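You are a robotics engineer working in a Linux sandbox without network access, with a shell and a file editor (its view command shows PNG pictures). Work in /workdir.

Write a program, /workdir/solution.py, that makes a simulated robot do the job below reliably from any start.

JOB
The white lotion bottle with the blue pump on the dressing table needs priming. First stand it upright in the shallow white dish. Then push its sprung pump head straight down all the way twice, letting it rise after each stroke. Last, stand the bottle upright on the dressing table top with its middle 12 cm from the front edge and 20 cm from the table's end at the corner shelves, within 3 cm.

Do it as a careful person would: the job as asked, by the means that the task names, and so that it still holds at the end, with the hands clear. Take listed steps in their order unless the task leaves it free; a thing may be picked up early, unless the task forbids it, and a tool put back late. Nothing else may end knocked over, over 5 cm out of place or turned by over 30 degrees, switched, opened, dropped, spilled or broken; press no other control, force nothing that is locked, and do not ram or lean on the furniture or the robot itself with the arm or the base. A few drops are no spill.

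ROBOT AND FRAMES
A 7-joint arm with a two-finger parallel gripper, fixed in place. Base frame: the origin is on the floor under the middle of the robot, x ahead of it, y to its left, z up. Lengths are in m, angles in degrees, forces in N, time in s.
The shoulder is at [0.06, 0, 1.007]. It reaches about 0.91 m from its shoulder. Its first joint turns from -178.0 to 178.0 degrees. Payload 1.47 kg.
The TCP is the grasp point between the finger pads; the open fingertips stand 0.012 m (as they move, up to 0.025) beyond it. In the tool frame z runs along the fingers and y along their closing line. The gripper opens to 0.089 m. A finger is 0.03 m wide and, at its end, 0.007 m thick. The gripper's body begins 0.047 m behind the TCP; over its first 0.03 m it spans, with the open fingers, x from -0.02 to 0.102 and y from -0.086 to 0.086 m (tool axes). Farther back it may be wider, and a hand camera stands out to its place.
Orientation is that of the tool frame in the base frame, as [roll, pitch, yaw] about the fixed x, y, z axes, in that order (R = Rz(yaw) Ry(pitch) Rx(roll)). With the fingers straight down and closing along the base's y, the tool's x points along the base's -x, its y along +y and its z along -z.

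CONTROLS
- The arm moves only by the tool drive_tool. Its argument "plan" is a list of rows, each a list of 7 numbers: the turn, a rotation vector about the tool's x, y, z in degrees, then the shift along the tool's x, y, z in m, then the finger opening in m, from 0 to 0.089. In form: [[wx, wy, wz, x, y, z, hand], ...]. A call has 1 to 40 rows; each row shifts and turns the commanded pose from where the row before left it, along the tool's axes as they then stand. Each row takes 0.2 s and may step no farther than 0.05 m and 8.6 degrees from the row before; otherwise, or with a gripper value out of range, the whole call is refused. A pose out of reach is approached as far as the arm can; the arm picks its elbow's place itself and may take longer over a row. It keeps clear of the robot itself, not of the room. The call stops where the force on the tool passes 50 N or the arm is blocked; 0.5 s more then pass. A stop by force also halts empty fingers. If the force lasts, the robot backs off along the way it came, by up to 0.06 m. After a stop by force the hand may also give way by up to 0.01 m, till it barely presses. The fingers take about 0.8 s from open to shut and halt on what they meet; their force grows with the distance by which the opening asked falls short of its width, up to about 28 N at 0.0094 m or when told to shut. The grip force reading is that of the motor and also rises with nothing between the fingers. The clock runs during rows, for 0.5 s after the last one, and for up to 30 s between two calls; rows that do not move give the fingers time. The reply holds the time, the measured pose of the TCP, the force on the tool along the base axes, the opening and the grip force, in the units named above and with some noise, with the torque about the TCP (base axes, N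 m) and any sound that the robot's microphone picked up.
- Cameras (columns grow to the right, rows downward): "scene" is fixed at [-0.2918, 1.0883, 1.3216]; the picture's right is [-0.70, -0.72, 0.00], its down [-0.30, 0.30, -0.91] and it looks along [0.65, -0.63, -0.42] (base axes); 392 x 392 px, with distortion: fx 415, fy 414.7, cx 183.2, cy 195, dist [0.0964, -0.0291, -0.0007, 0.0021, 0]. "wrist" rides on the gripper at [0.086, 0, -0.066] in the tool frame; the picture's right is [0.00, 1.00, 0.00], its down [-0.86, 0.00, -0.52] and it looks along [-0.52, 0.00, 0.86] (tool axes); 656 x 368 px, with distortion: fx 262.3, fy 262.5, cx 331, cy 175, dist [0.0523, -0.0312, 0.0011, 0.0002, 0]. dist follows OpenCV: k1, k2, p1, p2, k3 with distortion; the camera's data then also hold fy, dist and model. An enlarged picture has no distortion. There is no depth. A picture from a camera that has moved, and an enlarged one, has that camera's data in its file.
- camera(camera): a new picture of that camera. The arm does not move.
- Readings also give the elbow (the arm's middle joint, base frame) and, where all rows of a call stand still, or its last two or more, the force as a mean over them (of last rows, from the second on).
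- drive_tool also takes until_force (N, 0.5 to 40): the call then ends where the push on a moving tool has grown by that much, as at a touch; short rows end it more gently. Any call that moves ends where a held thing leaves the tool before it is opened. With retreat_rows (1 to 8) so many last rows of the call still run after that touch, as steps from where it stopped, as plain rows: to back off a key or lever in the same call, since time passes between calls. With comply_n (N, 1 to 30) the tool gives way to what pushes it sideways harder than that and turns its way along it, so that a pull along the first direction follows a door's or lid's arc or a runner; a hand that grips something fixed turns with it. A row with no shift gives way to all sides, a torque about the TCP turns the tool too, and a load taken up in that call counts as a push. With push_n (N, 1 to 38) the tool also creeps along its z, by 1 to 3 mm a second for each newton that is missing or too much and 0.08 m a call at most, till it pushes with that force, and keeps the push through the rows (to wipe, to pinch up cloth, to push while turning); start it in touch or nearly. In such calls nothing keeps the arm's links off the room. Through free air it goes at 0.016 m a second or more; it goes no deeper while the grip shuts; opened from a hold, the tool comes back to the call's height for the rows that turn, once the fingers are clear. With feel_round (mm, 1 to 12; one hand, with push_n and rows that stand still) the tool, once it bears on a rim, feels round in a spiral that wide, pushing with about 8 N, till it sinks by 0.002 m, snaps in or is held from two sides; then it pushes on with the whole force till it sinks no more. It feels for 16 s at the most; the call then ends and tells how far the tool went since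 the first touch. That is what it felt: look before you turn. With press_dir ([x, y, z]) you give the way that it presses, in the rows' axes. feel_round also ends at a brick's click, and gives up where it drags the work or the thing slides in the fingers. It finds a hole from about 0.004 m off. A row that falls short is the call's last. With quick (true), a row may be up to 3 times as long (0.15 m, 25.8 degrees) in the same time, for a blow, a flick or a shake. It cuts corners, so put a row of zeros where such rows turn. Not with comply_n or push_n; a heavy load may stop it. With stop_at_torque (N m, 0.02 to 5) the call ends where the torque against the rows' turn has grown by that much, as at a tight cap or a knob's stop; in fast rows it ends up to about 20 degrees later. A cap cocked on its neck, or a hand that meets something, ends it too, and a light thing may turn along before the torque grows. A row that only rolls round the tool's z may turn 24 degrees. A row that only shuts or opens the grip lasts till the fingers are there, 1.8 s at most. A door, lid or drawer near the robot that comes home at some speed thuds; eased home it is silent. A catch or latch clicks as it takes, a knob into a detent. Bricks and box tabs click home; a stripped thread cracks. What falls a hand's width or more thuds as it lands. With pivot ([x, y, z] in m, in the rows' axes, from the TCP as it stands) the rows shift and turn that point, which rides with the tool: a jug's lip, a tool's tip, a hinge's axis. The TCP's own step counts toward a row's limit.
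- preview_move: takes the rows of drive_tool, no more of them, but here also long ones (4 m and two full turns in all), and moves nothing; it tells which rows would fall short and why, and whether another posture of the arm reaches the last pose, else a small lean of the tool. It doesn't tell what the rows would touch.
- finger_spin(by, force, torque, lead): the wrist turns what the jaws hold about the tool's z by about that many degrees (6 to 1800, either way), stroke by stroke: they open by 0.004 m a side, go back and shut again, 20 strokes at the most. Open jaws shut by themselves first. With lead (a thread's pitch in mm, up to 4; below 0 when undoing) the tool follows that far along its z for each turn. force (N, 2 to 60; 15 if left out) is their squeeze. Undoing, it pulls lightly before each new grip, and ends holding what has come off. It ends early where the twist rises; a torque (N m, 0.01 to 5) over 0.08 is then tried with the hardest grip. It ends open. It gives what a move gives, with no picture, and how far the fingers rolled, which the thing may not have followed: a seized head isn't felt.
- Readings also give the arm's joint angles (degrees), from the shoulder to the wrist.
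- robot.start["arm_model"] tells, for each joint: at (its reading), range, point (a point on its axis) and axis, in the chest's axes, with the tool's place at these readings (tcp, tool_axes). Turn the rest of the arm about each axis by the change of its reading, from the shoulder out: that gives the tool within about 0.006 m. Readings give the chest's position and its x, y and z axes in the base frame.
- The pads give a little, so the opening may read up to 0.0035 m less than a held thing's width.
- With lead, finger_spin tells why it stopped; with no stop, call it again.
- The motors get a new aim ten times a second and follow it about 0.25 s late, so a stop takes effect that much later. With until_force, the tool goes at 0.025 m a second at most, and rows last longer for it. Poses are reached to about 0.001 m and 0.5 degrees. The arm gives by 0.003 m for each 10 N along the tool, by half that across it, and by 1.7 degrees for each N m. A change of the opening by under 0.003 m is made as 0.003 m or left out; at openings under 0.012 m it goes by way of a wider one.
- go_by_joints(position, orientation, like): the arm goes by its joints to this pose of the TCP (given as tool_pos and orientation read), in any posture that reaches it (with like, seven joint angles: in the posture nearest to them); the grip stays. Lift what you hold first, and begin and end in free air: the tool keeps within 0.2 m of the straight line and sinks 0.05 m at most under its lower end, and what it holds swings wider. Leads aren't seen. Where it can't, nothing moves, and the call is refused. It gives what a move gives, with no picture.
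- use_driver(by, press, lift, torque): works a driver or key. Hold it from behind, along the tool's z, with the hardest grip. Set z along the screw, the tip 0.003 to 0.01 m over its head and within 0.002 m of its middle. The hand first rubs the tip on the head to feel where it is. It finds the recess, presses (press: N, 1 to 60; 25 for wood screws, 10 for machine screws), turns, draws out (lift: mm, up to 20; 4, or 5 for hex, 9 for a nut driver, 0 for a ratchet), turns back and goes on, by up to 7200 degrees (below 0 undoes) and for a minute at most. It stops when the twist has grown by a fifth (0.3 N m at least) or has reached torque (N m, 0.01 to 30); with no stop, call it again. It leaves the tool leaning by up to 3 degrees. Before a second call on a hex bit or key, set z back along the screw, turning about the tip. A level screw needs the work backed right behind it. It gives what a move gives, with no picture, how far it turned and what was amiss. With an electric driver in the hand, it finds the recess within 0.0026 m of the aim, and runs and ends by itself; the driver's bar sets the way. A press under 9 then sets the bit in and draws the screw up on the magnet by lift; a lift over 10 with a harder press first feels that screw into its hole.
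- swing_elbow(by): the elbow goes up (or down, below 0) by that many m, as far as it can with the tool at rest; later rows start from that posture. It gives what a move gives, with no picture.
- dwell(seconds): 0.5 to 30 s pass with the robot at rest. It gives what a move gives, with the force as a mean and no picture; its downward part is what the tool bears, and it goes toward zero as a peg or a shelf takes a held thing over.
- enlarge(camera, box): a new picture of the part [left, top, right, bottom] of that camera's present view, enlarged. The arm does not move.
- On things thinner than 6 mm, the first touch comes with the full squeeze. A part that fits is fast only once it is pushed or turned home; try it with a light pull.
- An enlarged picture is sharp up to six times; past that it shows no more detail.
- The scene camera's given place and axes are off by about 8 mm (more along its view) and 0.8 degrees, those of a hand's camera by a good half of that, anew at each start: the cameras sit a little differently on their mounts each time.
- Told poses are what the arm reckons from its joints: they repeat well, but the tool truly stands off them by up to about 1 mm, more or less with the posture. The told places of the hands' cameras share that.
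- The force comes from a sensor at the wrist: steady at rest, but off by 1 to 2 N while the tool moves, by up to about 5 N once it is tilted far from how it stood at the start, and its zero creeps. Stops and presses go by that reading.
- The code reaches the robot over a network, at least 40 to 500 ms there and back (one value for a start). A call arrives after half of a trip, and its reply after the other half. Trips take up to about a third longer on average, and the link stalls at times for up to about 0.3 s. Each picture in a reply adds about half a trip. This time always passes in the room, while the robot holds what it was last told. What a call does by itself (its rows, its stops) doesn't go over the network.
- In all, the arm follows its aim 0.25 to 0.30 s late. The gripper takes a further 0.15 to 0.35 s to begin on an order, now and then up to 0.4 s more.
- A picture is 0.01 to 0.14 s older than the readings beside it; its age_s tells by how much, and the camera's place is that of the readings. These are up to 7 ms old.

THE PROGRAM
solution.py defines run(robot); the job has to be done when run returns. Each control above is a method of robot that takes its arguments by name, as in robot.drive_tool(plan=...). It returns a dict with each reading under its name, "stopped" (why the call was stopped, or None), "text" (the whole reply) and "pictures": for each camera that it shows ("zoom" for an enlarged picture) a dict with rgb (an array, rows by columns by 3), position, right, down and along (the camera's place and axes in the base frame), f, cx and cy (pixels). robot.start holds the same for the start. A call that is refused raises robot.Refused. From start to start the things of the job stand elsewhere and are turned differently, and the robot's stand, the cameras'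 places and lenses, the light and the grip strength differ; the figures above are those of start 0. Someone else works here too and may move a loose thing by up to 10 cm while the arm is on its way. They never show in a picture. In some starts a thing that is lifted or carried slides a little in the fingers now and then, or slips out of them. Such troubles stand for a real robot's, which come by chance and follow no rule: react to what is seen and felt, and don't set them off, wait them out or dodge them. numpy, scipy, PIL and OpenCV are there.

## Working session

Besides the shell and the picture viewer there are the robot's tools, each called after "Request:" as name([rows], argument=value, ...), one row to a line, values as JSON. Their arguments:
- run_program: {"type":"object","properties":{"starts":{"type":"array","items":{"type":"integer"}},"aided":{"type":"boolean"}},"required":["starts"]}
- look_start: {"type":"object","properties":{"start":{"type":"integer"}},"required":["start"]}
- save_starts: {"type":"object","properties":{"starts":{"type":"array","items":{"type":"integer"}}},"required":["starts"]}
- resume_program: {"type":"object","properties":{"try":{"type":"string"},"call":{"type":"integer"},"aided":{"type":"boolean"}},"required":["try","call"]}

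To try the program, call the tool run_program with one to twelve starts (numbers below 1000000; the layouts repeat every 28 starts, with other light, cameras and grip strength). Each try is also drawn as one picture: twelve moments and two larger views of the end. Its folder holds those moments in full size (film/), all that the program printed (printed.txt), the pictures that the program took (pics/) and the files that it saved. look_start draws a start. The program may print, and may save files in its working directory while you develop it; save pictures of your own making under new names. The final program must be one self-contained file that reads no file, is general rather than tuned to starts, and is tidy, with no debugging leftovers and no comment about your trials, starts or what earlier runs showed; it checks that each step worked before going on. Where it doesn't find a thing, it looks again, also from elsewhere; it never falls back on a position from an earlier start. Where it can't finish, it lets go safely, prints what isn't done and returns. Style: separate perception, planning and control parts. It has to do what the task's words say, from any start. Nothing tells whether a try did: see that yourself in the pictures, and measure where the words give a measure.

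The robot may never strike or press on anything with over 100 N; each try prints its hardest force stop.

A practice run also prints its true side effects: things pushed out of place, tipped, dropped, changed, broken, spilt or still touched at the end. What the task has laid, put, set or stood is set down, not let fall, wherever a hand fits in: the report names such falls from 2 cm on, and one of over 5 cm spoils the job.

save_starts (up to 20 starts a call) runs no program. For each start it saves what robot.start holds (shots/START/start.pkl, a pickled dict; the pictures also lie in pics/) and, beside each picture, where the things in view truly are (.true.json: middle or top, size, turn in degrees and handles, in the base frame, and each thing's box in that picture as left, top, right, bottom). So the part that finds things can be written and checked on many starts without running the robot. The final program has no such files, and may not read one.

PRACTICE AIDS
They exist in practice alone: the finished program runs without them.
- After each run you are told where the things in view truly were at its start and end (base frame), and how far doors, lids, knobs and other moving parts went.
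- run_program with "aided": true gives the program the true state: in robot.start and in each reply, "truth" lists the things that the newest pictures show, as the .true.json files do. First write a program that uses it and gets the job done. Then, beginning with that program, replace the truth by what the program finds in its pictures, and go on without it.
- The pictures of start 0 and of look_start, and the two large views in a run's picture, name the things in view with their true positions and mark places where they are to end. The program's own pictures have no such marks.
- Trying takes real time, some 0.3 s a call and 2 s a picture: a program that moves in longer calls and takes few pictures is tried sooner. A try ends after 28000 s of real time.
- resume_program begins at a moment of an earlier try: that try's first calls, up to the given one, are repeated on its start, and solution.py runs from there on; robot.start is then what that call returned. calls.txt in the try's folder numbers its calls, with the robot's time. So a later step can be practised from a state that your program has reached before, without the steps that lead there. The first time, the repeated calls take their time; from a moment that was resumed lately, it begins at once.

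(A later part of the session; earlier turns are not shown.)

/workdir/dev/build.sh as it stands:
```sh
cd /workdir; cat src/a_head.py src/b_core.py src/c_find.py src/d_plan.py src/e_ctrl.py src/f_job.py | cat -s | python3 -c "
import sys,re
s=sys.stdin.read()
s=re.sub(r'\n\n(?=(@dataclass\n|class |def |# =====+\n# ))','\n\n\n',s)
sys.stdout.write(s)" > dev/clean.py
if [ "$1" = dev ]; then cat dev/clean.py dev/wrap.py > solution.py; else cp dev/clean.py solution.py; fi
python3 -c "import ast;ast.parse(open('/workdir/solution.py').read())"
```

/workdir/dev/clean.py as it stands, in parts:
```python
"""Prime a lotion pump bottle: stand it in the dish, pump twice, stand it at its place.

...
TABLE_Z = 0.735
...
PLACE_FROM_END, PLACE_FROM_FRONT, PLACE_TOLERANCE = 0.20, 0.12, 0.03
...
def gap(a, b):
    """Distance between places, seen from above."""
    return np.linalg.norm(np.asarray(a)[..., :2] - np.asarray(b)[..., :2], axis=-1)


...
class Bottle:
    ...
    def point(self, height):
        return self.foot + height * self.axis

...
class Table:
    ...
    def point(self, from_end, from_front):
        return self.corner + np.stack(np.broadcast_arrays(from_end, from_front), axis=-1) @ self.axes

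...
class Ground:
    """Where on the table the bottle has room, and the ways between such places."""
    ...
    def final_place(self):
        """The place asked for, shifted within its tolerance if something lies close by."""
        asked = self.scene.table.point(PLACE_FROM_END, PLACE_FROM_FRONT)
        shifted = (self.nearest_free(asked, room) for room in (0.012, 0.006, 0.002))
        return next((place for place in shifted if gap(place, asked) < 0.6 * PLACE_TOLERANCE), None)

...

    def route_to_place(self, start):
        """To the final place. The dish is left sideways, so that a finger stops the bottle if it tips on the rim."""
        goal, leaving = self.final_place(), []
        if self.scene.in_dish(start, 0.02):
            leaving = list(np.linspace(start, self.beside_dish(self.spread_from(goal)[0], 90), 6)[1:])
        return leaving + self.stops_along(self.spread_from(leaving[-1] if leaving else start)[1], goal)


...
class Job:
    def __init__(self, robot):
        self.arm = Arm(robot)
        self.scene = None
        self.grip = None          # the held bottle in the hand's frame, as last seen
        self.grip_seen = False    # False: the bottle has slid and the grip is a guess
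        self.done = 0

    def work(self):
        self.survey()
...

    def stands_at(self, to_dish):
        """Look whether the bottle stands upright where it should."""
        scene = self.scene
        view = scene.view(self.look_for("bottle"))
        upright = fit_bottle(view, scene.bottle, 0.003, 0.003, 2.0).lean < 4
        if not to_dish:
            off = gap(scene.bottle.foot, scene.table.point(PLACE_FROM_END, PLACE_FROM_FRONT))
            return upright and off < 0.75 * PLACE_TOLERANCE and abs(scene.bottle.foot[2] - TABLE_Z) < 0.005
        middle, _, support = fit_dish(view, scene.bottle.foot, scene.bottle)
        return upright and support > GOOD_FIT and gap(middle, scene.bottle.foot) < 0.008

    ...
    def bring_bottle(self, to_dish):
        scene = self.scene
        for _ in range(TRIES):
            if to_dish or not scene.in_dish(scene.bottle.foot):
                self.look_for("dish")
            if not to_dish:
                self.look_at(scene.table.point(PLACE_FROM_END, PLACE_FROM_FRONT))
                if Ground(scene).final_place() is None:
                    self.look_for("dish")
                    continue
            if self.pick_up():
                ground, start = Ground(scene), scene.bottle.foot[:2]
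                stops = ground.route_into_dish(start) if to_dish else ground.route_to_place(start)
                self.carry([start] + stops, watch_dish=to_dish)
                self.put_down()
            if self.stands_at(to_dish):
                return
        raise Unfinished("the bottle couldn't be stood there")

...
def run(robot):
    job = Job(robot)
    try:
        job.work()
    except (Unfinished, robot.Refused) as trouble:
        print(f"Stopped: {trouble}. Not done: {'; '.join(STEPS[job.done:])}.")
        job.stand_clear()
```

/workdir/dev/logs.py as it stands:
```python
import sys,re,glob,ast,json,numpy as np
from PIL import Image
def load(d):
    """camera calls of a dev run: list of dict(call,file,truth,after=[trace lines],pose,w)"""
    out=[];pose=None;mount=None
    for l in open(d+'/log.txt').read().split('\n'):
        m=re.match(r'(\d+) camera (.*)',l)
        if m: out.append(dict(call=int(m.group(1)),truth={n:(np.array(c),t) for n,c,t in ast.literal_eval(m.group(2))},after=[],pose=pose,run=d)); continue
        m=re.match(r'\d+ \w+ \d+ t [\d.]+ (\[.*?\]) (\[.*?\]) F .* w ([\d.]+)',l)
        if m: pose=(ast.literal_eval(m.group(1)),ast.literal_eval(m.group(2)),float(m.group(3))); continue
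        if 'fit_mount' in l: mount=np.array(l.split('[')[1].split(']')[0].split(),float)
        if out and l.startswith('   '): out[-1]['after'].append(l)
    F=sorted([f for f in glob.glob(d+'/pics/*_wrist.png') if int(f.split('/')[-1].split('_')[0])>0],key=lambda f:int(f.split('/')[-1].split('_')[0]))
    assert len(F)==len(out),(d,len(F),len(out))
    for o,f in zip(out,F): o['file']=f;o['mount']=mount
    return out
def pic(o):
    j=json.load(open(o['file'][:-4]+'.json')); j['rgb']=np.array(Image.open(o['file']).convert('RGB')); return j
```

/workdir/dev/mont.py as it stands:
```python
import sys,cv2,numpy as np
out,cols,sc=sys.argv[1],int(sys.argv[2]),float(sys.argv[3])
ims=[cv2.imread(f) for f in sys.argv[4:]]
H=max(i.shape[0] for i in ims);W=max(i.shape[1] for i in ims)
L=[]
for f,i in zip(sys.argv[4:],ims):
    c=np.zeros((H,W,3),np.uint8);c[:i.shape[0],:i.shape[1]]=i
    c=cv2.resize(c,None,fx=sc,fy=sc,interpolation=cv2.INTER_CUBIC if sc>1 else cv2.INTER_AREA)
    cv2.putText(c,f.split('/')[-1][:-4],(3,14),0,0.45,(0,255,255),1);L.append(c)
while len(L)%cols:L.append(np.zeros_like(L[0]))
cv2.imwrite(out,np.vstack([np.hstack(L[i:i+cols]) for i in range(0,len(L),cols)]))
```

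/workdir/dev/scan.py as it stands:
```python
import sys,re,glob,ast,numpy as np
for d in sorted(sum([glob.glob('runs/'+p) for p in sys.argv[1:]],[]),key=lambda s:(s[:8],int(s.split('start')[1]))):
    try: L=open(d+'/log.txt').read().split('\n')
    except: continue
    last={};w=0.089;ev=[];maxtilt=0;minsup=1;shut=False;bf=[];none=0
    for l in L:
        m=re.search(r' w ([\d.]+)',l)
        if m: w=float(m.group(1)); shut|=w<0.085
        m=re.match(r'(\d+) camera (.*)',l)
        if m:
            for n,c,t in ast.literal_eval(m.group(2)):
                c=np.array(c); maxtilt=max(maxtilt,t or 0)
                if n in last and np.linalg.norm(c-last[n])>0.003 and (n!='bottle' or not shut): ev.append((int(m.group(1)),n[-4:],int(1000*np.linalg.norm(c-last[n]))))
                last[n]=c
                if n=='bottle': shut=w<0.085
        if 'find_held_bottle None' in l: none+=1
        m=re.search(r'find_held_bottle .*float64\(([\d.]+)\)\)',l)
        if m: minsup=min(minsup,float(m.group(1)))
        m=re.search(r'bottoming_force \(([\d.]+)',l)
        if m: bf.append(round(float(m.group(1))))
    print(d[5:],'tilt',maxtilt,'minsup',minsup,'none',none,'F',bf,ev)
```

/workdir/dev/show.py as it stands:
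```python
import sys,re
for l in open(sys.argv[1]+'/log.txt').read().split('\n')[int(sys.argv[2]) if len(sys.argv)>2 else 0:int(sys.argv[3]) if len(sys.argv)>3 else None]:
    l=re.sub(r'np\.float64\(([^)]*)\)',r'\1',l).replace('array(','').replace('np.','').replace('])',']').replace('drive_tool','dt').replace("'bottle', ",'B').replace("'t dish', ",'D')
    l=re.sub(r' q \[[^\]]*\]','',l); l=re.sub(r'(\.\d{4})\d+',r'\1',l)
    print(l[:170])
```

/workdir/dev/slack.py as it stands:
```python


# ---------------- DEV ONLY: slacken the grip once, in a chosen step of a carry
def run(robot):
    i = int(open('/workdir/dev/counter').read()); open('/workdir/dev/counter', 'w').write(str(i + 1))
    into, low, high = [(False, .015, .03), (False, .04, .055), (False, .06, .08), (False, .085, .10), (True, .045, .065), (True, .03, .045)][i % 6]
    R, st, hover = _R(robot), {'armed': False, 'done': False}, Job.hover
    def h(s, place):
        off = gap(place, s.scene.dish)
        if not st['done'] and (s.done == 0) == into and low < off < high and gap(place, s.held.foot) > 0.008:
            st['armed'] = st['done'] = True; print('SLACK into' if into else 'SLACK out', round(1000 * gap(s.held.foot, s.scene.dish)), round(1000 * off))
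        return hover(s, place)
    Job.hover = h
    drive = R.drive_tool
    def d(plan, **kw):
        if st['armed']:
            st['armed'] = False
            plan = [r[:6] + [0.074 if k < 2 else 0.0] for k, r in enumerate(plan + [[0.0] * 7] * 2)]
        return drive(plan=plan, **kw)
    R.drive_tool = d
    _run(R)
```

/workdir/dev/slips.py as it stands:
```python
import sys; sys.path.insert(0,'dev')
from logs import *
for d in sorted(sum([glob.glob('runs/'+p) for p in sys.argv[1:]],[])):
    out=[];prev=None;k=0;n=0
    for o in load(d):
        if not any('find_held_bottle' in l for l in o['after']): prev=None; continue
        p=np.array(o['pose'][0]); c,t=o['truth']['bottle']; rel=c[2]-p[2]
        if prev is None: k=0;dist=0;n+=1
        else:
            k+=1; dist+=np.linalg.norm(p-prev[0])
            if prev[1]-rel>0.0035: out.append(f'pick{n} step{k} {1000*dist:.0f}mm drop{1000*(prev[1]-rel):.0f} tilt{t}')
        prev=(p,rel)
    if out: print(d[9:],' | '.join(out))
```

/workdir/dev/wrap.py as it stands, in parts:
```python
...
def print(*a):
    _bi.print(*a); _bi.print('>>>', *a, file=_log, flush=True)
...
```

```bash
cd /workdir && python3 - <<'E'
import glob,re,numpy as np
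v=[]
for d in glob.glob('runs/01[2356]_start*')+glob.glob('runs/023_start*'):
    L=open(d+'/log.txt').read().split('\n')
    if not any('at its place' in l and 'Done' in l for l in L): continue
    s=[l for l in L if l.startswith('    see')][-1]; t=[l for l in L if 'stands_at' in l][-1]
    num=lambda l:np.array(re.search(r'array\(\[([^\]]*)\]',l).group(1).split(','),float)[:2]
    v.append(round(1000*float(np.linalg.norm(num(s)-num(t))),1))
print('seen offset from the asked place, mm:',len(v),'median',np.median(v),'largest',sorted(v)[-6:])
def sub(f,a,b):
    f='src/'+f; s=open(f).read(); assert s.count(a)==1,(f,a); open(f,'w').write(s.replace(a,b))
sub('d_plan.py','''    def route_to_place(self, start):
        """To the final place. The dish is left sideways, so that a finger stops the bottle if it tips on the rim."""
        goal, leaving = self.final_place(), []
''','''    def route_to_place(self, start, goal):
        """To a place on the table. The dish is left sideways, so that a finger stops a bottle that tips on the rim."""
        leaving = []
''')
sub('f_job.py','''        self.done = 0

''','''        self.place = None         # where the bottle is to stand at the end
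        self.done = 0

''')
sub('f_job.py','''            off = gap(scene.bottle.foot, scene.table.point(PLACE_FROM_END, PLACE_FROM_FRONT))
            return upright and off < 0.75 * PLACE_TOLERANCE and abs(scene.bottle.foot[2] - TABLE_Z) < 0.005
''','''            foot = scene.bottle.foot
            return upright and gap(foot, self.place) < 0.35 * PLACE_TOLERANCE and abs(foot[2] - TABLE_Z) < 0.005
''')
sub('f_job.py','''                if Ground(scene).final_place() is None:
''','''                self.place = Ground(scene).final_place()
                if self.place is None:
''')
sub('f_job.py','ground.route_to_place(start)','ground.route_to_place(start, self.place)')
s=open('dev/slack.py').read()
s=s.replace("i = int(open('/workdir/dev/counter').read()); open('/workdir/dev/counter', 'w').write(str(i + 1))","import random; i = random.SystemRandom().randrange(6)")
open('dev/slack.py','w').write(s)
E
bash dev/build.sh dev; awk 'length>120' dev/clean.py; diff dev/final_v2.py dev/clean.py | wc -l; cat dev/slack.py >> solution.py
```

```text
seen offset from the asked place, mm: 52 median 1.05 largest [3.6, 4.7, 4.8, 5.4, 5.5, 6.6]
25
```

Request:
run_program(starts=[3084,11,3088,3105,3082,3089,3360,3099], aided=true)

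```text
start 3084: the program ran to its end; ended at 139 s after 118 calls; force stops 0; side effects: none; picture: runs/025_start3084/film.png
truly, at the start (base frame, m): body lotion pump bottle middle [0.662, 0.458, 0.823], turned -131.0 degrees; trinket dish middle [0.443, 0.578, 0.747], turned 136.0 degrees; body lotion pump bottle pump middle [0.668, 0.466, 0.933], slid to -0.0 (shut 0.0, open 0.013); dressing table top top [0.594, 0.538, 0.735], turned -45.0 degrees
truly, at the end (base frame, m): body lotion pump bottle middle [0.365, 0.649, 0.823], turned -99.0 degrees; trinket dish middle [0.449, 0.569, 0.747], turned 129.0 degrees; body lotion pump bottle pump middle [0.367, 0.659, 0.933], slid to -0.0 (shut 0.0, open 0.013); dressing table top top [0.594, 0.538, 0.735], turned -45.0 degrees; makeup brush middle [0.369, 0.762, 0.751], turned -20.0 degrees
truly, parts that move: body lotion pump bottle pump slides from 0 (shut) to 13 (open) mm: -0 at the start, -0 to 7 on the way, -0 at the end; top drawer slides from 0 (shut) to 410 (open) mm: 0 at the start, 0 to 0 on the way, 0 at the end; brush drawer slides from 0 (shut) to 410 (open) mm: 0 at the start, 0 to 0 on the way, 0 at the end
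Done: stand the bottle in the dish
The pump was pressed 16 mm deep.
Done: first pump stroke
The pump was pressed 16 mm deep.
Done: second pump stroke
SLACK out 68 92
The bottle slid by 29 mm in the fingers.
Done: stand the bottle at its place

start 11: the program ran to its end; ended at 200 s after 124 calls; force stops 0; side effects: none; picture: runs/025_start11/film.png
truly, at the start (base frame, m): body lotion pump bottle middle [0.707, 0.477, 0.823], turned -30.0 degrees; trinket dish middle [0.59, 0.565, 0.747], turned 22.0 degrees; body lotion pump bottle pump middle [0.699, 0.482, 0.933], slid to -0.0 (shut 0.0, open 0.013); dressing table top top [0.629, 0.573, 0.735], turned -45.0 degrees
truly, at the end (base frame, m): body lotion pump bottle middle [0.401, 0.684, 0.823], turned 1.0 degrees; trinket dish middle [0.589, 0.567, 0.747], turned 22.0 degrees; body lotion pump bottle pump middle [0.391, 0.684, 0.933], slid to -0.0 (shut 0.0, open 0.013); dressing table top top [0.629, 0.573, 0.735], turned -45.0 degrees; makeup brush middle [0.414, 0.788, 0.751], turned -20.0 degrees
truly, parts that move: body lotion pump bottle pump slides from 0 (shut) to 13 (open) mm: -0 at the start, -0 to 5.4 on the way, -0 at the end; top drawer slides from 0 (shut) to 410 (open) mm: 0 at the start, 0 to 0 on the way, 0 at the end; brush drawer slides from 0 (shut) to 410 (open) mm: 0 at the start, 0 to 0 on the way, 0 at the end
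SLACK into 57 37
The bottle slid by 22 mm in the fingers.
Done: stand the bottle in the dish
The pump was pressed 17 mm deep.
Done: first pump stroke
The pump was pressed 17 mm deep.
Done: second pump stroke
The bottle slid by 4 mm in the fingers.
The bottle slid by 5 mm in the fingers.
The bottle slid by 6 mm in the fingers.
Done: stand the bottle at its place

start 3088: the program ran to its end; ended at 134 s after 114 calls; force stops 0; side effects: none; picture: runs/025_start3088/film.png
truly, at the start (base frame, m): body lotion pump bottle middle [0.62, 0.454, 0.823], turned 13.0 degrees; trinket dish middle [0.449, 0.489, 0.747], turned 110.0 degrees; body lotion pump bottle pump middle [0.61, 0.451, 0.933], slid to -0.0 (shut 0.0, open 0.013); dressing table top top [0.594, 0.538, 0.735], turned -45.0 degrees
truly, at the end (base frame, m): body lotion pump bottle middle [0.364, 0.648, 0.823], turned 38.0 degrees; trinket dish middle [0.451, 0.487, 0.747], turned 114.0 degrees; body lotion pump bottle pump middle [0.356, 0.642, 0.933], slid to -0.0 (shut 0.0, open 0.013); dressing table top top [0.594, 0.538, 0.735], turned -45.0 degrees; makeup brush middle [0.522, 0.609, 0.751], turned -20.0 degrees
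truly, parts that move: body lotion pump bottle pump slides from 0 (shut) to 13 (open) mm: -0 at the start, -0 to 8.5 on the way, -0 at the end; top drawer slides from 0 (shut) to 410 (open) mm: 0 at the start, 0 to 0 on the way, 0 at the end; brush drawer slides from 0 (shut) to 410 (open) mm: 0 at the start, 0 to 0 on the way, 0 at the end
Done: stand the bottle in the dish
The pump was pressed 15 mm deep.
Done: first pump stroke
The pump was pressed 15 mm deep.
Done: second pump stroke
SLACK out 47 69
The bottle slid by 23 mm in the fingers.
Done: stand the bottle at its place

start 3105: the program ran to its end; ended at 153 s after 126 calls; force stops 0; side effects: none; picture: runs/025_start3105/film.png
truly, at the start (base frame, m): body lotion pump bottle middle [0.683, 0.372, 0.823], turned 168.0 degrees; trinket dish middle [0.484, 0.445, 0.747], turned 61.0 degrees; body lotion pump bottle pump middle [0.693, 0.37, 0.933], slid to -0.0 (shut 0.0, open 0.013); dressing table top top [0.594, 0.538, 0.735], turned -45.0 degrees
truly, at the end (base frame, m): body lotion pump bottle middle [0.364, 0.651, 0.823], turned -160.0 degrees; trinket dish middle [0.472, 0.456, 0.747], turned 53.0 degrees; body lotion pump bottle pump middle [0.373, 0.655, 0.933], slid to -0.0 (shut 0.0, open 0.013); dressing table top top [0.594, 0.538, 0.735], turned -45.0 degrees; makeup brush middle [0.415, 0.716, 0.751], turned -20.0 degrees
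truly, parts that move: body lotion pump bottle pump slides from 0 (shut) to 13 (open) mm: -0 at the start, -0 to 10 on the way, -0 at the end; top drawer slides from 0 (shut) to 410 (open) mm: 0 at the start, 0 to 0 on the way, 0 at the end
The bottle slid by 5 mm in the fingers.
SLACK into 80 58
The bottle slid by 32 mm in the fingers.
The bottle slid by 4 mm in the fingers.
The bottle slid by 5 mm in the fingers.
Done: stand the bottle in the dish
The pump was pressed 14 mm deep.
Done: first pump stroke
The pump was pressed 14 mm deep.
Done: second pump stroke
Done: stand the bottle at its place

start 3082: the program ran to its end; ended at 224 s after 142 calls; force stops 0; side effects: trinket dish was pushed out of place; picture: runs/025_start3082/film.png
truly, at the start (base frame, m): body lotion pump bottle middle [0.7, 0.357, 0.823], turned 43.0 degrees; trinket dish middle [0.65, 0.626, 0.747], turned -12.0 degrees; body lotion pump bottle pump middle [0.693, 0.35, 0.933], slid to -0.0 (shut 0.0, open 0.013); dressing table top top [0.629, 0.502, 0.735], turned -45.0 degrees
truly, at the end (base frame, m): body lotion pump bottle middle [0.403, 0.613, 0.823], turned 57.0 degrees; trinket dish middle [0.648, 0.616, 0.747], turned -46.0 degrees; body lotion pump bottle pump middle [0.397, 0.604, 0.933], slid to -0.0 (shut 0.0, open 0.013); dressing table top top [0.629, 0.502, 0.735], turned -45.0 degrees; makeup brush middle [0.407, 0.724, 0.751], turned -20.0 degrees
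truly, parts that move: body lotion pump bottle pump slides from 0 (shut) to 13 (open) mm: -0 at the start, -0 to 5.4 on the way, -0 at the end; top drawer slides from 0 (shut) to 410 (open) mm: 0 at the start, 0 to 0 on the way, 0 at the end; brush drawer slides from 0 (shut) to 410 (open) mm: 0 at the start, 0 to 0 on the way, 0 at the end
The bottle has shifted in the fingers, and the camera can't tell how.
Done: stand the bottle in the dish
The pump was pressed 17 mm deep.
Done: first pump stroke
The pump was pressed 17 mm deep.
Done: second pump stroke
SLACK out 68 92
The bottle slid by 30 mm in the fingers.
Done: stand the bottle at its place

start 3089: the program ran to its end; ended at 179 s after 128 calls; force stops 0; side effects: none; picture: runs/025_start3089/film.png
truly, at the start (base frame, m): body lotion pump bottle middle [0.821, -0.278, 0.823], turned 98.0 degrees; trinket dish middle [0.867, -0.134, 0.747], turned 18.0 degrees; body lotion pump bottle pump middle [0.822, -0.288, 0.933], slid to -0.0 (shut 0.0, open 0.013); dressing table top top [0.85, -0.04, 0.735], turned -90.0 degrees
truly, at the end (base frame, m): body lotion pump bottle middle [0.765, 0.2, 0.823], turned 133.0 degrees; trinket dish middle [0.866, -0.145, 0.747], turned 12.0 degrees; body lotion pump bottle pump middle [0.771, 0.193, 0.933], slid to -0.0 (shut 0.0, open 0.013); dressing table top top [0.85, -0.04, 0.735], turned -90.0 degrees; makeup brush middle [0.85, 0.048, 0.751], turned -65.0 degrees
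truly, parts that move: body lotion pump bottle pump slides from 0 (shut) to 13 (open) mm: -0 at the start, -0 to 7.2 on the way, -0 at the end; mirror light switch turns from -10 (shut) to 10 (open) degrees: -10 at the start, -10 to -10 on the way, -10 at the end
Done: stand the bottle in the dish
The pump was pressed 15 mm deep.
Done: first pump stroke
The pump was pressed 16 mm deep.
Done: second pump stroke
SLACK out 1 23
The bottle slid by 31 mm in the fingers.
The bottle slid by 4 mm in the fingers.
Done: stand the bottle at its place

start 3360: the program ran to its end; ended at 166 s after 148 calls; force stops 0; side effects: none; picture: runs/025_start3360/film.png
truly, at the start (base frame, m): body lotion pump bottle middle [0.638, 0.428, 0.823], turned 110.0 degrees; trinket dish middle [0.396, 0.561, 0.747], turned -100.0 degrees; body lotion pump bottle pump middle [0.642, 0.419, 0.933], slid to -0.0 (shut 0.0, open 0.013); dressing table top top [0.558, 0.573, 0.735], turned -45.0 degrees
truly, at the end (base frame, m): body lotion pump bottle middle [0.329, 0.685, 0.823], turned 144.0 degrees; trinket dish middle [0.396, 0.561, 0.747], turned -100.0 degrees; body lotion pump bottle pump middle [0.337, 0.679, 0.933], slid to -0.0 (shut 0.0, open 0.013); dressing table top top [0.558, 0.573, 0.735], turned -45.0 degrees; makeup brush middle [0.36, 0.772, 0.751], turned -20.0 degrees
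truly, parts that move: body lotion pump bottle pump slides from 0 (shut) to 13 (open) mm: -0 at the start, -0 to 8.1 on the way, -0 at the end; top drawer slides from 0 (shut) to 410 (open) mm: 0 at the start, 0 to 0 on the way, 0 at the end; brush drawer slides from 0 (shut) to 410 (open) mm: 0 at the start, 0 to 0 on the way, 0 at the end
The bottle slid by 31 mm in the fingers.
SLACK into 57 37
The bottle slid by 21 mm in the fingers.
Done: stand the bottle in the dish
The pump was pressed 16 mm deep.
Done: first pump stroke
The pump was pressed 16 mm deep.
Done: second pump stroke
Done: stand the bottle at its place

start 3099: the program ran to its end; ended at 153 s after 126 calls; force stops 0; side effects: none; picture: runs/025_start3099/film.png
truly, at the start (base frame, m): body lotion pump bottle middle [0.668, 0.333, 0.823], turned -161.0 degrees; trinket dish middle [0.665, 0.605, 0.747], turned 80.0 degrees; body lotion pump bottle pump middle [0.678, 0.336, 0.933], slid to -0.0 (shut 0.0, open 0.013); dressing table top top [0.665, 0.396, 0.735], turned -45.0 degrees
truly, at the end (base frame, m): body lotion pump bottle middle [0.436, 0.508, 0.823], turned -135.0 degrees; trinket dish middle [0.666, 0.607, 0.747], turned 78.0 degrees; body lotion pump bottle pump middle [0.443, 0.516, 0.933], slid to -0.0 (shut 0.0, open 0.013); dressing table top top [0.665, 0.396, 0.735], turned -45.0 degrees; makeup brush middle [0.479, 0.581, 0.751], turned -20.0 degrees
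truly, parts that move: body lotion pump bottle pump slides from 0 (shut) to 13 (open) mm: -0 at the start, -0 to 6.3 on the way, -0 at the end; top drawer slides from 0 (shut) to 410 (open) mm: 0 at the start, 0 to 0 on the way, 0 at the end; brush drawer slides from 0 (shut) to 410 (open) mm: 0 at the start, 0 to 0 on the way, 0 at the end
Done: stand the bottle in the dish
The pump was pressed 16 mm deep.
Done: first pump stroke
The pump was pressed 15 mm deep.
Done: second pump stroke
SLACK out 46 69
The bottle slid by 21 mm in the fingers.
The bottle's foot may have touched something.
Done: stand the bottle at its place
```

```bash
cd /workdir && bash dev/build.sh && cp solution.py dev/final_v3.py && md5sum solution.py && python3 dev/slips.py '025*' && python3 dev/scan.py '025*'
```

```text
ff72604fbd1c0a408d2f0eda4f972f34  solution.py
start11 pick1 step6 177mm drop23 tilt7 | pick3 step3 75mm drop4 tilt1 | pick3 step8 253mm drop4 tilt1 | pick3 step9 279mm drop6 tilt1
start3082 pick1 step1 38mm drop37 tilt0 | pick3 step5 123mm drop31 tilt9
start3084 pick2 step5 120mm drop30 tilt7
start3088 pick2 step4 95mm drop24 tilt6
start3089 pick2 step2 51mm drop32 tilt7
start3099 pick2 step4 96mm drop25 tilt2
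start3105 pick1 step6 221mm drop37 tilt10 | pick2 step2 57mm drop5 tilt0
start3360 pick1 step1 36mm drop31 tilt1 | pick2 step8 287mm drop23 tilt9
025_start11 tilt 26 minsup 0.78 none 0 F [36, 37] [(32, 'dish', 12), (34, 'dish', 13)]
025_start3082 tilt 9 minsup 0.67 none 2 F [37, 37] [(106, 'dish', 10)]
025_start3084 tilt 25 minsup 0.79 none 0 F [34, 34] [(84, 'dish', 10), (86, 'dish', 13)]
025_start3088 tilt 26 minsup 0.83 none 0 F [30, 30] [(78, 'dish', 12), (80, 'dish', 13)]
025_start3089 tilt 7 minsup 0.86 none 0 F [29, 30] [(74, 'dish', 8), (76, 'dish', 3)]
025_start3099 tilt 26 minsup 0.81 none 0 F [38, 36] [(82, 'dish', 13), (84, 'dish', 13)]
025_start3105 tilt 10 minsup 0.73 none 0 F [31, 31] [(32, 'dish', 15)]
025_start3360 tilt 27 minsup 0.84 none 0 F [32, 31] [(56, 'dish', 13), (58, 'dish', 13)]
```

```bash
cd /workdir && n=$(grep -n "SLACK" runs/025_start3082/log.txt | head -1 | cut -d: -f1); python3 dev/show.py runs/025_start3082 $((n-3)) $((n+16)) | cut -c1-150; python3 - <<'E'
import sys; sys.path.insert(0,'dev')
from logs import *
import subprocess
L=[o for o in load('runs/025_start3082') if 102<=o['call']<=112]
print([(o['call'],o['file'][-13:]) for o in L])
subprocess.run(['python3','dev/mont.py','dev/m.png','2','0.7']+[o['file'] for o in L][:4])
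E
```

```text
104 camera [(B[0.585, 0.648, 0.862], 0), (D[0.65, 0.626, 0.747], 0)]
    find_held_bottle ([0.5856, 0.6497, 0.8609], 0.3, 0.86)
>>> SLACK out 68 92
105 dt 6 t 165.5 [0.5605, 0.6545, 0.8598] [-178.0, -74.2, 50.6] F [-0.4, 0.2, -4.3] w 0.0733 27.7  []
106 camera [(B[0.558, 0.654, 0.83], 9), (D[0.648, 0.616, 0.747], 0)]
    find_held_bottle ([0.5588, 0.6555, 0.8295], 8.7, 0.67)
>>> The bottle slid by 30 mm in the fingers.
107 dt 2 t 168.2 [0.5431, 0.653, 0.8614] [149.1, -78.5, 83.7] F [-0.4, 0.3, -4.4] w 0.0733 27.6  []
108 dt 8 t 170.3 [0.543, 0.6533, 0.8532] [149.0, -78.5, 83.7] F [-0.3, 0.5, -1.9] w 0.0733 27.3 stopped in row 6: the force on the tool changed by as 
109 camera [(B[0.545, 0.653, 0.824], 0), (D[0.648, 0.616, 0.747], 0)]
    find_held_bottle ([0.5453, 0.6545, 0.8229], 0.3, 0.73)
110 dt 1 t 173.4 [0.543, 0.6534, 0.8533] [149.2, -78.4, 83.6] F [-0.6, 0.4, -0.3] w 0.0888 0.0  []
111 dt 5 t 175.3 [0.4889, 0.5805, 0.8528] [149.4, -78.4, 83.4] F [-0.6, 0.4, -0.6] w 0.0888 0.0  []
112 dt 5 t 178.1 [0.4662, 0.5495, 1.0056] [179.4, -75.1, 54.0] F [-0.7, 0.3, -0.5] w 0.0888 0.0  []
113 dt 1 t 179.2 [0.4501, 0.527, 1.0057] [179.4, -75.1, 54.0] F [-0.6, 0.5, 0.1] w 0.0888 0.0  []
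114 camera [(B[0.545, 0.653, 0.823], 0), (D[0.648, 0.616, 0.747], 0)]
    see (([0.5451, 0.6536, 0.8233], 0.5, 0.95), [0.649 , 0.6167])
    stands_at (False_, [0.4025, 0.613 ])
115 dt 3 t 182.3 [0.5371, 0.5009, 1.0054] [179.6, -75.0, 46.8] F [-0.6, 0.4, -0.3] w 0.0888 0.0  []
[(102, '126_wrist.png'), (104, '128_wrist.png'), (106, '130_wrist.png'), (109, '134_wrist.png')]
```

View /workdir/dev/m.png

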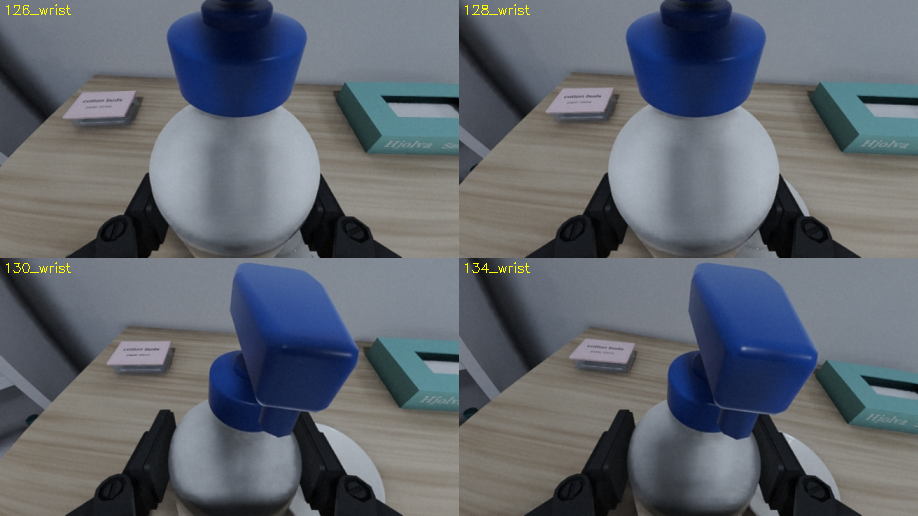

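```bash
cd /workdir && md5sum solution.py && diff dev/final_v2.py solution.py; grep -c -E "open\(|truth|pickle|DEV" solution.py; ls runs | grep -c "start42[0-9][0-9]"
```

```text
ff72604fbd1c0a408d2f0eda4f972f34  solution.py
767,769c767,769
<     def route_to_place(self, start):
<         """To the final place. The dish is left sideways, so that a finger stops the bottle if it tips on the rim."""
<         goal, leaving = self.final_place(), []
---
>     def route_to_place(self, start, goal):
>         """To a place on the table. The dish is left sideways, so that a finger stops a bottle that tips on the rim."""
>         leaving = []
866a867
>         self.place = None         # where the bottle is to stand at the end
935,936c936,937
<             off = gap(scene.bottle.foot, scene.table.point(PLACE_FROM_END, PLACE_FROM_FRONT))
<             return upright and off < 0.75 * PLACE_TOLERANCE and abs(scene.bottle.foot[2] - TABLE_Z) < 0.005
---
>             foot = scene.bottle.foot
>             return upright and gap(foot, self.place) < 0.35 * PLACE_TOLERANCE and abs(foot[2] - TABLE_Z) < 0.005
949c950,951
<                 if Ground(scene).final_place() is None:
---
>                 self.place = Ground(scene).final_place()
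>                 if self.place is None:
954c956
<                 stops = ground.route_into_dish(start) if to_dish else ground.route_to_place(start)
---
>                 stops = ground.route_into_dish(start) if to_dish else ground.route_to_place(start, self.place)
0
0
```

Request:
run_program(starts=[4200,4201,4202,4204,4208,4209,4213,4219,4222,4223,4226,4227])

```text
start 4200: the program ran to its end; ended at 113 s after 98 calls; force stops 0; side effects: none; picture: runs/026_start4200/film.png
truly, at the start (base frame, m): body lotion pump bottle middle [0.638, 0.428, 0.823], turned 110.0 degrees; trinket dish middle [0.396, 0.561, 0.747], turned -100.0 degrees; body lotion pump bottle pump middle [0.642, 0.419, 0.933], slid to -0.0 (shut 0.0, open 0.013); dressing table top top [0.558, 0.573, 0.735], turned -45.0 degrees
truly, at the end (base frame, m): body lotion pump bottle middle [0.33, 0.683, 0.823], turned 150.0 degrees; trinket dish middle [0.397, 0.561, 0.747], turned -100.0 degrees; body lotion pump bottle pump middle [0.338, 0.678, 0.933], slid to -0.0 (shut 0.0, open 0.013); dressing table top top [0.558, 0.573, 0.735], turned -45.0 degrees; makeup brush middle [0.36, 0.772, 0.751], turned -20.0 degrees; lipstick carton middle [0.388, 0.657, 0.612], turned -39.0 degrees
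truly, parts that move: body lotion pump bottle pump slides from 0 (shut) to 13 (open) mm: -0 at the start, -0 to 7.3 on the way, -0 at the end; top drawer slides from 0 (shut) to 410 (open) mm: 0 at the start, 0 to 0 on the way, 0 at the end; brush drawer slides from 0 (shut) to 410 (open) mm: 0 at the start, 0 to 0 on the way, 0 at the end
Done: stand the bottle in the dish
The pump was pressed 16 mm deep.
Done: first pump stroke
The pump was pressed 16 mm deep.
Done: second pump stroke
The bottle slid by 6 mm in the fingers.
Done: stand the bottle at its place

start 4201: the program ran to its end; ended at 146 s after 129 calls; force stops 0; side effects: none; picture: runs/026_start4201/film.png
truly, at the start (base frame, m): body lotion pump bottle middle [0.737, 0.347, 0.823], turned 109.0 degrees; trinket dish middle [0.635, 0.629, 0.747], turned 125.0 degrees; body lotion pump bottle pump middle [0.741, 0.338, 0.933], slid to -0.0 (shut 0.0, open 0.013); dressing table top top [0.594, 0.538, 0.735], turned -45.0 degrees
truly, at the end (base frame, m): body lotion pump bottle middle [0.368, 0.648, 0.823], turned 146.0 degrees; trinket dish middle [0.636, 0.629, 0.747], turned 125.0 degrees; body lotion pump bottle pump middle [0.376, 0.642, 0.933], slid to -0.0 (shut 0.0, open 0.013); dressing table top top [0.594, 0.538, 0.735], turned -45.0 degrees; makeup brush middle [0.418, 0.713, 0.751], turned -20.0 degrees
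truly, parts that move: body lotion pump bottle pump slides from 0 (shut) to 13 (open) mm: -0 at the start, -0 to 7.3 on the way, -0 at the end; top drawer slides from 0 (shut) to 410 (open) mm: 0 at the start, 0 to 0 on the way, 0 at the end; brush drawer slides from 0 (shut) to 410 (open) mm: 0 at the start, 0 to 0 on the way, 0 at the end
Done: stand the bottle in the dish
The pump was pressed 17 mm deep.
Done: first pump stroke
The pump was pressed 16 mm deep.
Done: second pump stroke
The bottle slid by 30 mm in the fingers.
The bottle slid by 6 mm in the fingers.
Done: stand the bottle at its place

start 4202: the program ran to its end; ended at 123 s after 98 calls; force stops 0; side effects: none; picture: runs/026_start4202/film.png
truly, at the start (base frame, m): body lotion pump bottle middle [0.7, 0.356, 0.823], turned 43.0 degrees; trinket dish middle [0.65, 0.626, 0.747], turned -12.0 degrees; body lotion pump bottle pump middle [0.693, 0.35, 0.933], slid to -0.0 (shut 0.0, open 0.013); dressing table top top [0.629, 0.502, 0.735], turned -45.0 degrees
truly, at the end (base frame, m): body lotion pump bottle middle [0.4, 0.614, 0.823], turned 74.0 degrees; trinket dish middle [0.65, 0.626, 0.747], turned -12.0 degrees; body lotion pump bottle pump middle [0.397, 0.605, 0.933], slid to -0.0 (shut 0.0, open 0.013); dressing table top top [0.629, 0.502, 0.735], turned -45.0 degrees; makeup brush middle [0.407, 0.724, 0.751], turned -20.0 degrees
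truly, parts that move: body lotion pump bottle pump slides from 0 (shut) to 13 (open) mm: -0 at the start, -0 to 6.4 on the way, -0 at the end; top drawer slides from 0 (shut) to 410 (open) mm: 0 at the start, 0 to 0 on the way, 0 at the end; brush drawer slides from 0 (shut) to 410 (open) mm: 0 at the start, 0 to 0 on the way, 0 at the end
Done: stand the bottle in the dish
The pump was pressed 16 mm deep.
Done: first pump stroke
The pump was pressed 16 mm deep.
Done: second pump stroke
Done: stand the bottle at its place

start 4204: the program ran to its end; ended at 143 s after 94 calls; force stops 0; side effects: none; picture: runs/026_start4204/film.png
truly, at the start (base frame, m): body lotion pump bottle middle [0.662, 0.458, 0.823], turned -131.0 degrees; trinket dish middle [0.443, 0.578, 0.747], turned 136.0 degrees; body lotion pump bottle pump middle [0.668, 0.466, 0.933], slid to -0.0 (shut 0.0, open 0.013); dressing table top top [0.594, 0.538, 0.735], turned -45.0 degrees
truly, at the end (base frame, m): body lotion pump bottle middle [0.365, 0.649, 0.823], turned -104.0 degrees; trinket dish middle [0.443, 0.578, 0.747], turned 136.0 degrees; body lotion pump bottle pump middle [0.368, 0.658, 0.933], slid to -0.0 (shut 0.0, open 0.013); dressing table top top [0.594, 0.538, 0.735], turned -45.0 degrees; makeup brush middle [0.369, 0.762, 0.751], turned -20.0 degrees
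truly, parts that move: body lotion pump bottle pump slides from 0 (shut) to 13 (open) mm: -0 at the start, -0 to 8.9 on the way, -0 at the end; top drawer slides from 0 (shut) to 410 (open) mm: 0 at the start, 0 to 0 on the way, 0 at the end; brush drawer slides from 0 (shut) to 410 (open) mm: 0 at the start, 0 to 0 on the way, 0 at the end
Done: stand the bottle in the dish
The pump was pressed 15 mm deep.
Done: first pump stroke
The pump was pressed 15 mm deep.
Done: second pump stroke
Done: stand the bottle at its place

start 4208: the program ran to its end; ended at 112 s after 94 calls; force stops 0; side effects: none; picture: runs/026_start4208/film.png
truly, at the start (base frame, m): body lotion pump bottle middle [0.62, 0.454, 0.823], turned 13.0 degrees; trinket dish middle [0.449, 0.489, 0.747], turned 110.0 degrees; body lotion pump bottle pump middle [0.61, 0.451, 0.933], slid to -0.0 (shut 0.0, open 0.013); dressing table top top [0.594, 0.538, 0.735], turned -45.0 degrees
truly, at the end (base frame, m): body lotion pump bottle middle [0.363, 0.649, 0.823], turned 38.0 degrees; trinket dish middle [0.449, 0.489, 0.747], turned 110.0 degrees; body lotion pump bottle pump middle [0.355, 0.643, 0.933], slid to -0.0 (shut 0.0, open 0.013); dressing table top top [0.594, 0.538, 0.735], turned -45.0 degrees; makeup brush middle [0.522, 0.609, 0.751], turned -20.0 degrees
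truly, parts that move: body lotion pump bottle pump slides from 0 (shut) to 13 (open) mm: -0 at the start, -0 to 11.1 on the way, -0 at the end; top drawer slides from 0 (shut) to 410 (open) mm: 0 at the start, 0 to 0 on the way, 0 at the end; brush drawer slides from 0 (shut) to 410 (open) mm: 0 at the start, 0 to 0 on the way, 0 at the end
Done: stand the bottle in the dish
The pump was pressed 15 mm deep.
Done: first pump stroke
The pump was pressed 16 mm deep.
Done: second pump stroke
Done: stand the bottle at its place

start 4209: the program ran to its end; ended at 134 s after 110 calls; force stops 0; side effects: none; picture: runs/026_start4209/film.png
truly, at the start (base frame, m): body lotion pump bottle middle [0.821, -0.278, 0.823], turned 98.0 degrees; trinket dish middle [0.867, -0.134, 0.747], turned 18.0 degrees; body lotion pump bottle pump middle [0.822, -0.288, 0.933], slid to -0.0 (shut 0.0, open 0.013); dressing table top top [0.85, -0.04, 0.735], turned -90.0 degrees
truly, at the end (base frame, m): body lotion pump bottle middle [0.766, 0.202, 0.823], turned 133.0 degrees; trinket dish middle [0.867, -0.134, 0.747], turned 19.0 degrees; body lotion pump bottle pump middle [0.773, 0.195, 0.933], slid to -0.0 (shut 0.0, open 0.013); dressing table top top [0.85, -0.04, 0.735], turned -90.0 degrees; makeup brush middle [0.85, 0.048, 0.751], turned -65.0 degrees
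truly, parts that move: body lotion pump bottle pump slides from 0 (shut) to 13 (open) mm: -0 at the start, -0 to 6.5 on the way, -0 at the end; mirror light switch turns from -10 (shut) to 10 (open) degrees: -10 at the start, -10 to -10 on the way, -10 at the end
Done: stand the bottle in the dish
The pump was pressed 16 mm deep.
Done: first pump stroke
The pump was pressed 16 mm deep.
Done: second pump stroke
Done: stand the bottle at its place

start 4213: the program ran to its end; ended at 199 s after 151 calls; force stops 0; side effects: none; picture: runs/026_start4213/film.png
truly, at the start (base frame, m): body lotion pump bottle middle [0.786, 0.279, 0.823], turned -41.0 degrees; trinket dish middle [0.675, 0.49, 0.747], turned -50.0 degrees; body lotion pump bottle pump middle [0.779, 0.285, 0.933], slid to -0.0 (shut 0.0, open 0.013); dressing table top top [0.629, 0.502, 0.735], turned -45.0 degrees
truly, at the end (base frame, m): body lotion pump bottle middle [0.402, 0.613, 0.823], turned -2.0 degrees; trinket dish middle [0.677, 0.487, 0.747], turned -51.0 degrees; body lotion pump bottle pump middle [0.393, 0.614, 0.933], slid to -0.0 (shut 0.0, open 0.013); dressing table top top [0.629, 0.502, 0.735], turned -45.0 degrees; makeup brush middle [0.544, 0.588, 0.751], turned -20.0 degrees
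truly, parts that move: body lotion pump bottle pump slides from 0 (shut) to 13 (open) mm: -0 at the start, -0 to 5.9 on the way, -0 at the end; mirror light switch turns from -10 (shut) to 10 (open) degrees: -10 at the start, -10 to -10 on the way, -10 at the end; top drawer slides from 0 (shut) to 410 (open) mm: 0 at the start, 0 to 0 on the way, 0 at the end; brush drawer slides from 0 (shut) to 410 (open) mm: 0 at the start, 0 to 0 on the way, 0 at the end
The bottle slid by 38 mm in the fingers.
Done: stand the bottle in the dish
The pump was pressed 17 mm deep.
Done: first pump stroke
The pump was pressed 17 mm deep.
Done: second pump stroke
The bottle slid by 28 mm in the fingers.
Done: stand the bottle at its place

start 4219: the program ran to its end; ended at 127 s after 106 calls; force stops 0; side effects: none; picture: runs/026_start4219/film.png
truly, at the start (base frame, m): body lotion pump bottle middle [0.668, 0.333, 0.823], turned -161.0 degrees; trinket dish middle [0.665, 0.605, 0.747], turned 80.0 degrees; body lotion pump bottle pump middle [0.678, 0.336, 0.933], slid to -0.0 (shut 0.0, open 0.013); dressing table top top [0.665, 0.396, 0.735], turned -45.0 degrees
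truly, at the end (base frame, m): body lotion pump bottle middle [0.437, 0.507, 0.823], turned -135.0 degrees; trinket dish middle [0.665, 0.605, 0.747], turned 80.0 degrees; body lotion pump bottle pump middle [0.444, 0.514, 0.933], slid to -0.0 (shut 0.0, open 0.013); dressing table top top [0.665, 0.396, 0.735], turned -45.0 degrees; makeup brush middle [0.479, 0.581, 0.751], turned -20.0 degrees
truly, parts that move: body lotion pump bottle pump slides from 0 (shut) to 13 (open) mm: -0 at the start, -0 to 6.4 on the way, -0 at the end; top drawer slides from 0 (shut) to 410 (open) mm: 0 at the start, 0 to 0 on the way, 0 at the end; brush drawer slides from 0 (shut) to 410 (open) mm: 0 at the start, 0 to 0 on the way, 0 at the end
Done: stand the bottle in the dish
The pump was pressed 16 mm deep.
Done: first pump stroke
The pump was pressed 16 mm deep.
Done: second pump stroke
Done: stand the bottle at its place

start 4222: the program ran to its end; ended at 169 s after 110 calls; force stops 0; side effects: none; picture: runs/026_start4222/film.png
truly, at the start (base frame, m): body lotion pump bottle middle [0.708, -0.252, 0.823], turned 21.0 degrees; trinket dish middle [0.897, -0.155, 0.747], turned -49.0 degrees; body lotion pump bottle pump middle [0.699, -0.256, 0.933], slid to -0.0 (shut 0.0, open 0.013); dressing table top top [0.75, -0.19, 0.735], turned -90.0 degrees
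truly, at the end (base frame, m): body lotion pump bottle middle [0.668, 0.051, 0.823], turned 50.0 degrees; trinket dish middle [0.897, -0.155, 0.747], turned -49.0 degrees; body lotion pump bottle pump middle [0.662, 0.043, 0.933], slid to -0.0 (shut 0.0, open 0.013); dressing table top top [0.75, -0.19, 0.735], turned -90.0 degrees; makeup brush middle [0.75, 0.069, 0.751], turned -65.0 degrees
truly, parts that move: body lotion pump bottle pump slides from 0 (shut) to 13 (open) mm: -0 at the start, -0 to 4.8 on the way, -0 at the end; top drawer slides from 0 (shut) to 410 (open) mm: 0 at the start, 0 to 0 on the way, 0 at the end; brush drawer slides from 0 (shut) to 410 (open) mm: 0 at the start, 0 to 0 on the way, 0 at the end
The bottle slid by 6 mm in the fingers.
Done: stand the bottle in the dish
The pump was pressed 18 mm deep.
Done: first pump stroke
The pump was pressed 18 mm deep.
Done: second pump stroke
The bottle slid by 6 mm in the fingers.
The bottle slid by 7 mm in the fingers.
Done: stand the bottle at its place

start 4223: the program ran to its end; ended at 229 s after 148 calls; force stops 0; side effects: none; picture: runs/026_start4223/film.png
truly, at the start (base frame, m): body lotion pump bottle middle [0.799, -0.297, 0.823], turned 21.0 degrees; trinket dish middle [0.705, -0.166, 0.747], turned 112.0 degrees; body lotion pump bottle pump middle [0.79, -0.301, 0.933], slid to -0.0 (shut 0.0, open 0.013); dressing table top top [0.85, -0.04, 0.735], turned -90.0 degrees
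truly, at the end (base frame, m): body lotion pump bottle middle [0.767, 0.2, 0.823], turned 62.0 degrees; trinket dish middle [0.703, -0.167, 0.747], turned 111.0 degrees; body lotion pump bottle pump middle [0.762, 0.191, 0.933], slid to -0.0 (shut 0.0, open 0.013); dressing table top top [0.85, -0.04, 0.735], turned -90.0 degrees; makeup brush middle [0.85, 0.043, 0.751], turned -65.0 degrees; lipstick carton middle [0.77, 0.3, 0.612], turned -92.0 degrees
truly, parts that move: body lotion pump bottle pump slides from 0 (shut) to 13 (open) mm: -0 at the start, -0 to 7.8 on the way, -0 at the end; mirror light switch turns from -10 (shut) to 10 (open) degrees: -10 at the start, -10 to -10 on the way, -10 at the end; top drawer slides from 0 (shut) to 410 (open) mm: 0 at the start, 0 to 0 on the way, 0 at the end; brush drawer slides from 0 (shut) to 410 (open) mm: 0 at the start, 0 to 0 on the way, 0 at the end
The bottle slid by 5 mm in the fingers.
Done: stand the bottle in the dish
The pump was pressed 15 mm deep.
Done: first pump stroke
The pump was pressed 15 mm deep.
Done: second pump stroke
The bottle slid by 30 mm in the fingers.
The bottle slid by 37 mm in the fingers.
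Done: stand the bottle at its place

start 4226: the program ran to its end; ended at 155 s after 110 calls; force stops 0; side effects: none; picture: runs/026_start4226/film.png
truly, at the start (base frame, m): body lotion pump bottle middle [0.771, 0.349, 0.823], turned 66.0 degrees; trinket dish middle [0.676, 0.567, 0.747], turned -165.0 degrees; body lotion pump bottle pump middle [0.767, 0.34, 0.933], slid to -0.0 (shut 0.0, open 0.013); dressing table top top [0.594, 0.537, 0.735], turned -45.0 degrees
truly, at the end (base frame, m): body lotion pump bottle middle [0.361, 0.646, 0.823], turned 105.0 degrees; trinket dish middle [0.676, 0.567, 0.747], turned -165.0 degrees; body lotion pump bottle pump middle [0.363, 0.636, 0.933], slid to -0.0 (shut 0.0, open 0.013); dressing table top top [0.594, 0.537, 0.735], turned -45.0 degrees; makeup brush middle [0.479, 0.653, 0.751], turned -20.0 degrees
truly, parts that move: body lotion pump bottle pump slides from 0 (shut) to 13 (open) mm: -0 at the start, -0 to 5.6 on the way, -0 at the end; mirror light switch turns from -10 (shut) to 10 (open) degrees: -10 at the start, -10 to -10 on the way, -10 at the end; top drawer slides from 0 (shut) to 410 (open) mm: 0 at the start, 0 to 0 on the way, 0 at the end; brush drawer slides from 0 (shut) to 410 (open) mm: 0 at the start, 0 to 0 on the way, 0 at the end
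Done: stand the bottle in the dish
The pump was pressed 16 mm deep.
Done: first pump stroke
The pump was pressed 17 mm deep.
Done: second pump stroke
Done: stand the bottle at its place

start 4227: the program ran to its end; ended at 120 s after 100 calls; force stops 0; side effects: none; picture: runs/026_start4227/film.png
truly, at the start (base frame, m): body lotion pump bottle middle [0.738, 0.344, 0.823], turned 120.0 degrees; trinket dish middle [0.489, 0.441, 0.747], turned 91.0 degrees; body lotion pump bottle pump middle [0.743, 0.335, 0.933], slid to -0.0 (shut 0.0, open 0.013); dressing table top top [0.594, 0.538, 0.735], turned -45.0 degrees
truly, at the end (base frame, m): body lotion pump bottle middle [0.367, 0.648, 0.823], turned 157.0 degrees; trinket dish middle [0.489, 0.442, 0.747], turned 91.0 degrees; body lotion pump bottle pump middle [0.376, 0.644, 0.933], slid to -0.0 (shut 0.0, open 0.013); dressing table top top [0.594, 0.538, 0.735], turned -45.0 degrees; makeup brush middle [0.506, 0.625, 0.751], turned -20.0 degrees
truly, parts that move: body lotion pump bottle pump slides from 0 (shut) to 13 (open) mm: -0 at the start, -0 to 8.4 on the way, -0 at the end; mirror light switch turns from -10 (shut) to 10 (open) degrees: -10 at the start, -10 to -10 on the way, -10 at the end; top drawer slides from 0 (shut) to 410 (open) mm: 0 at the start, 0 to 0 on the way, 0 at the end
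Done: stand the bottle in the dish
The pump was pressed 16 mm deep.
Done: first pump stroke
The pump was pressed 16 mm deep.
Done: second pump stroke
Done: stand the bottle at its place
```

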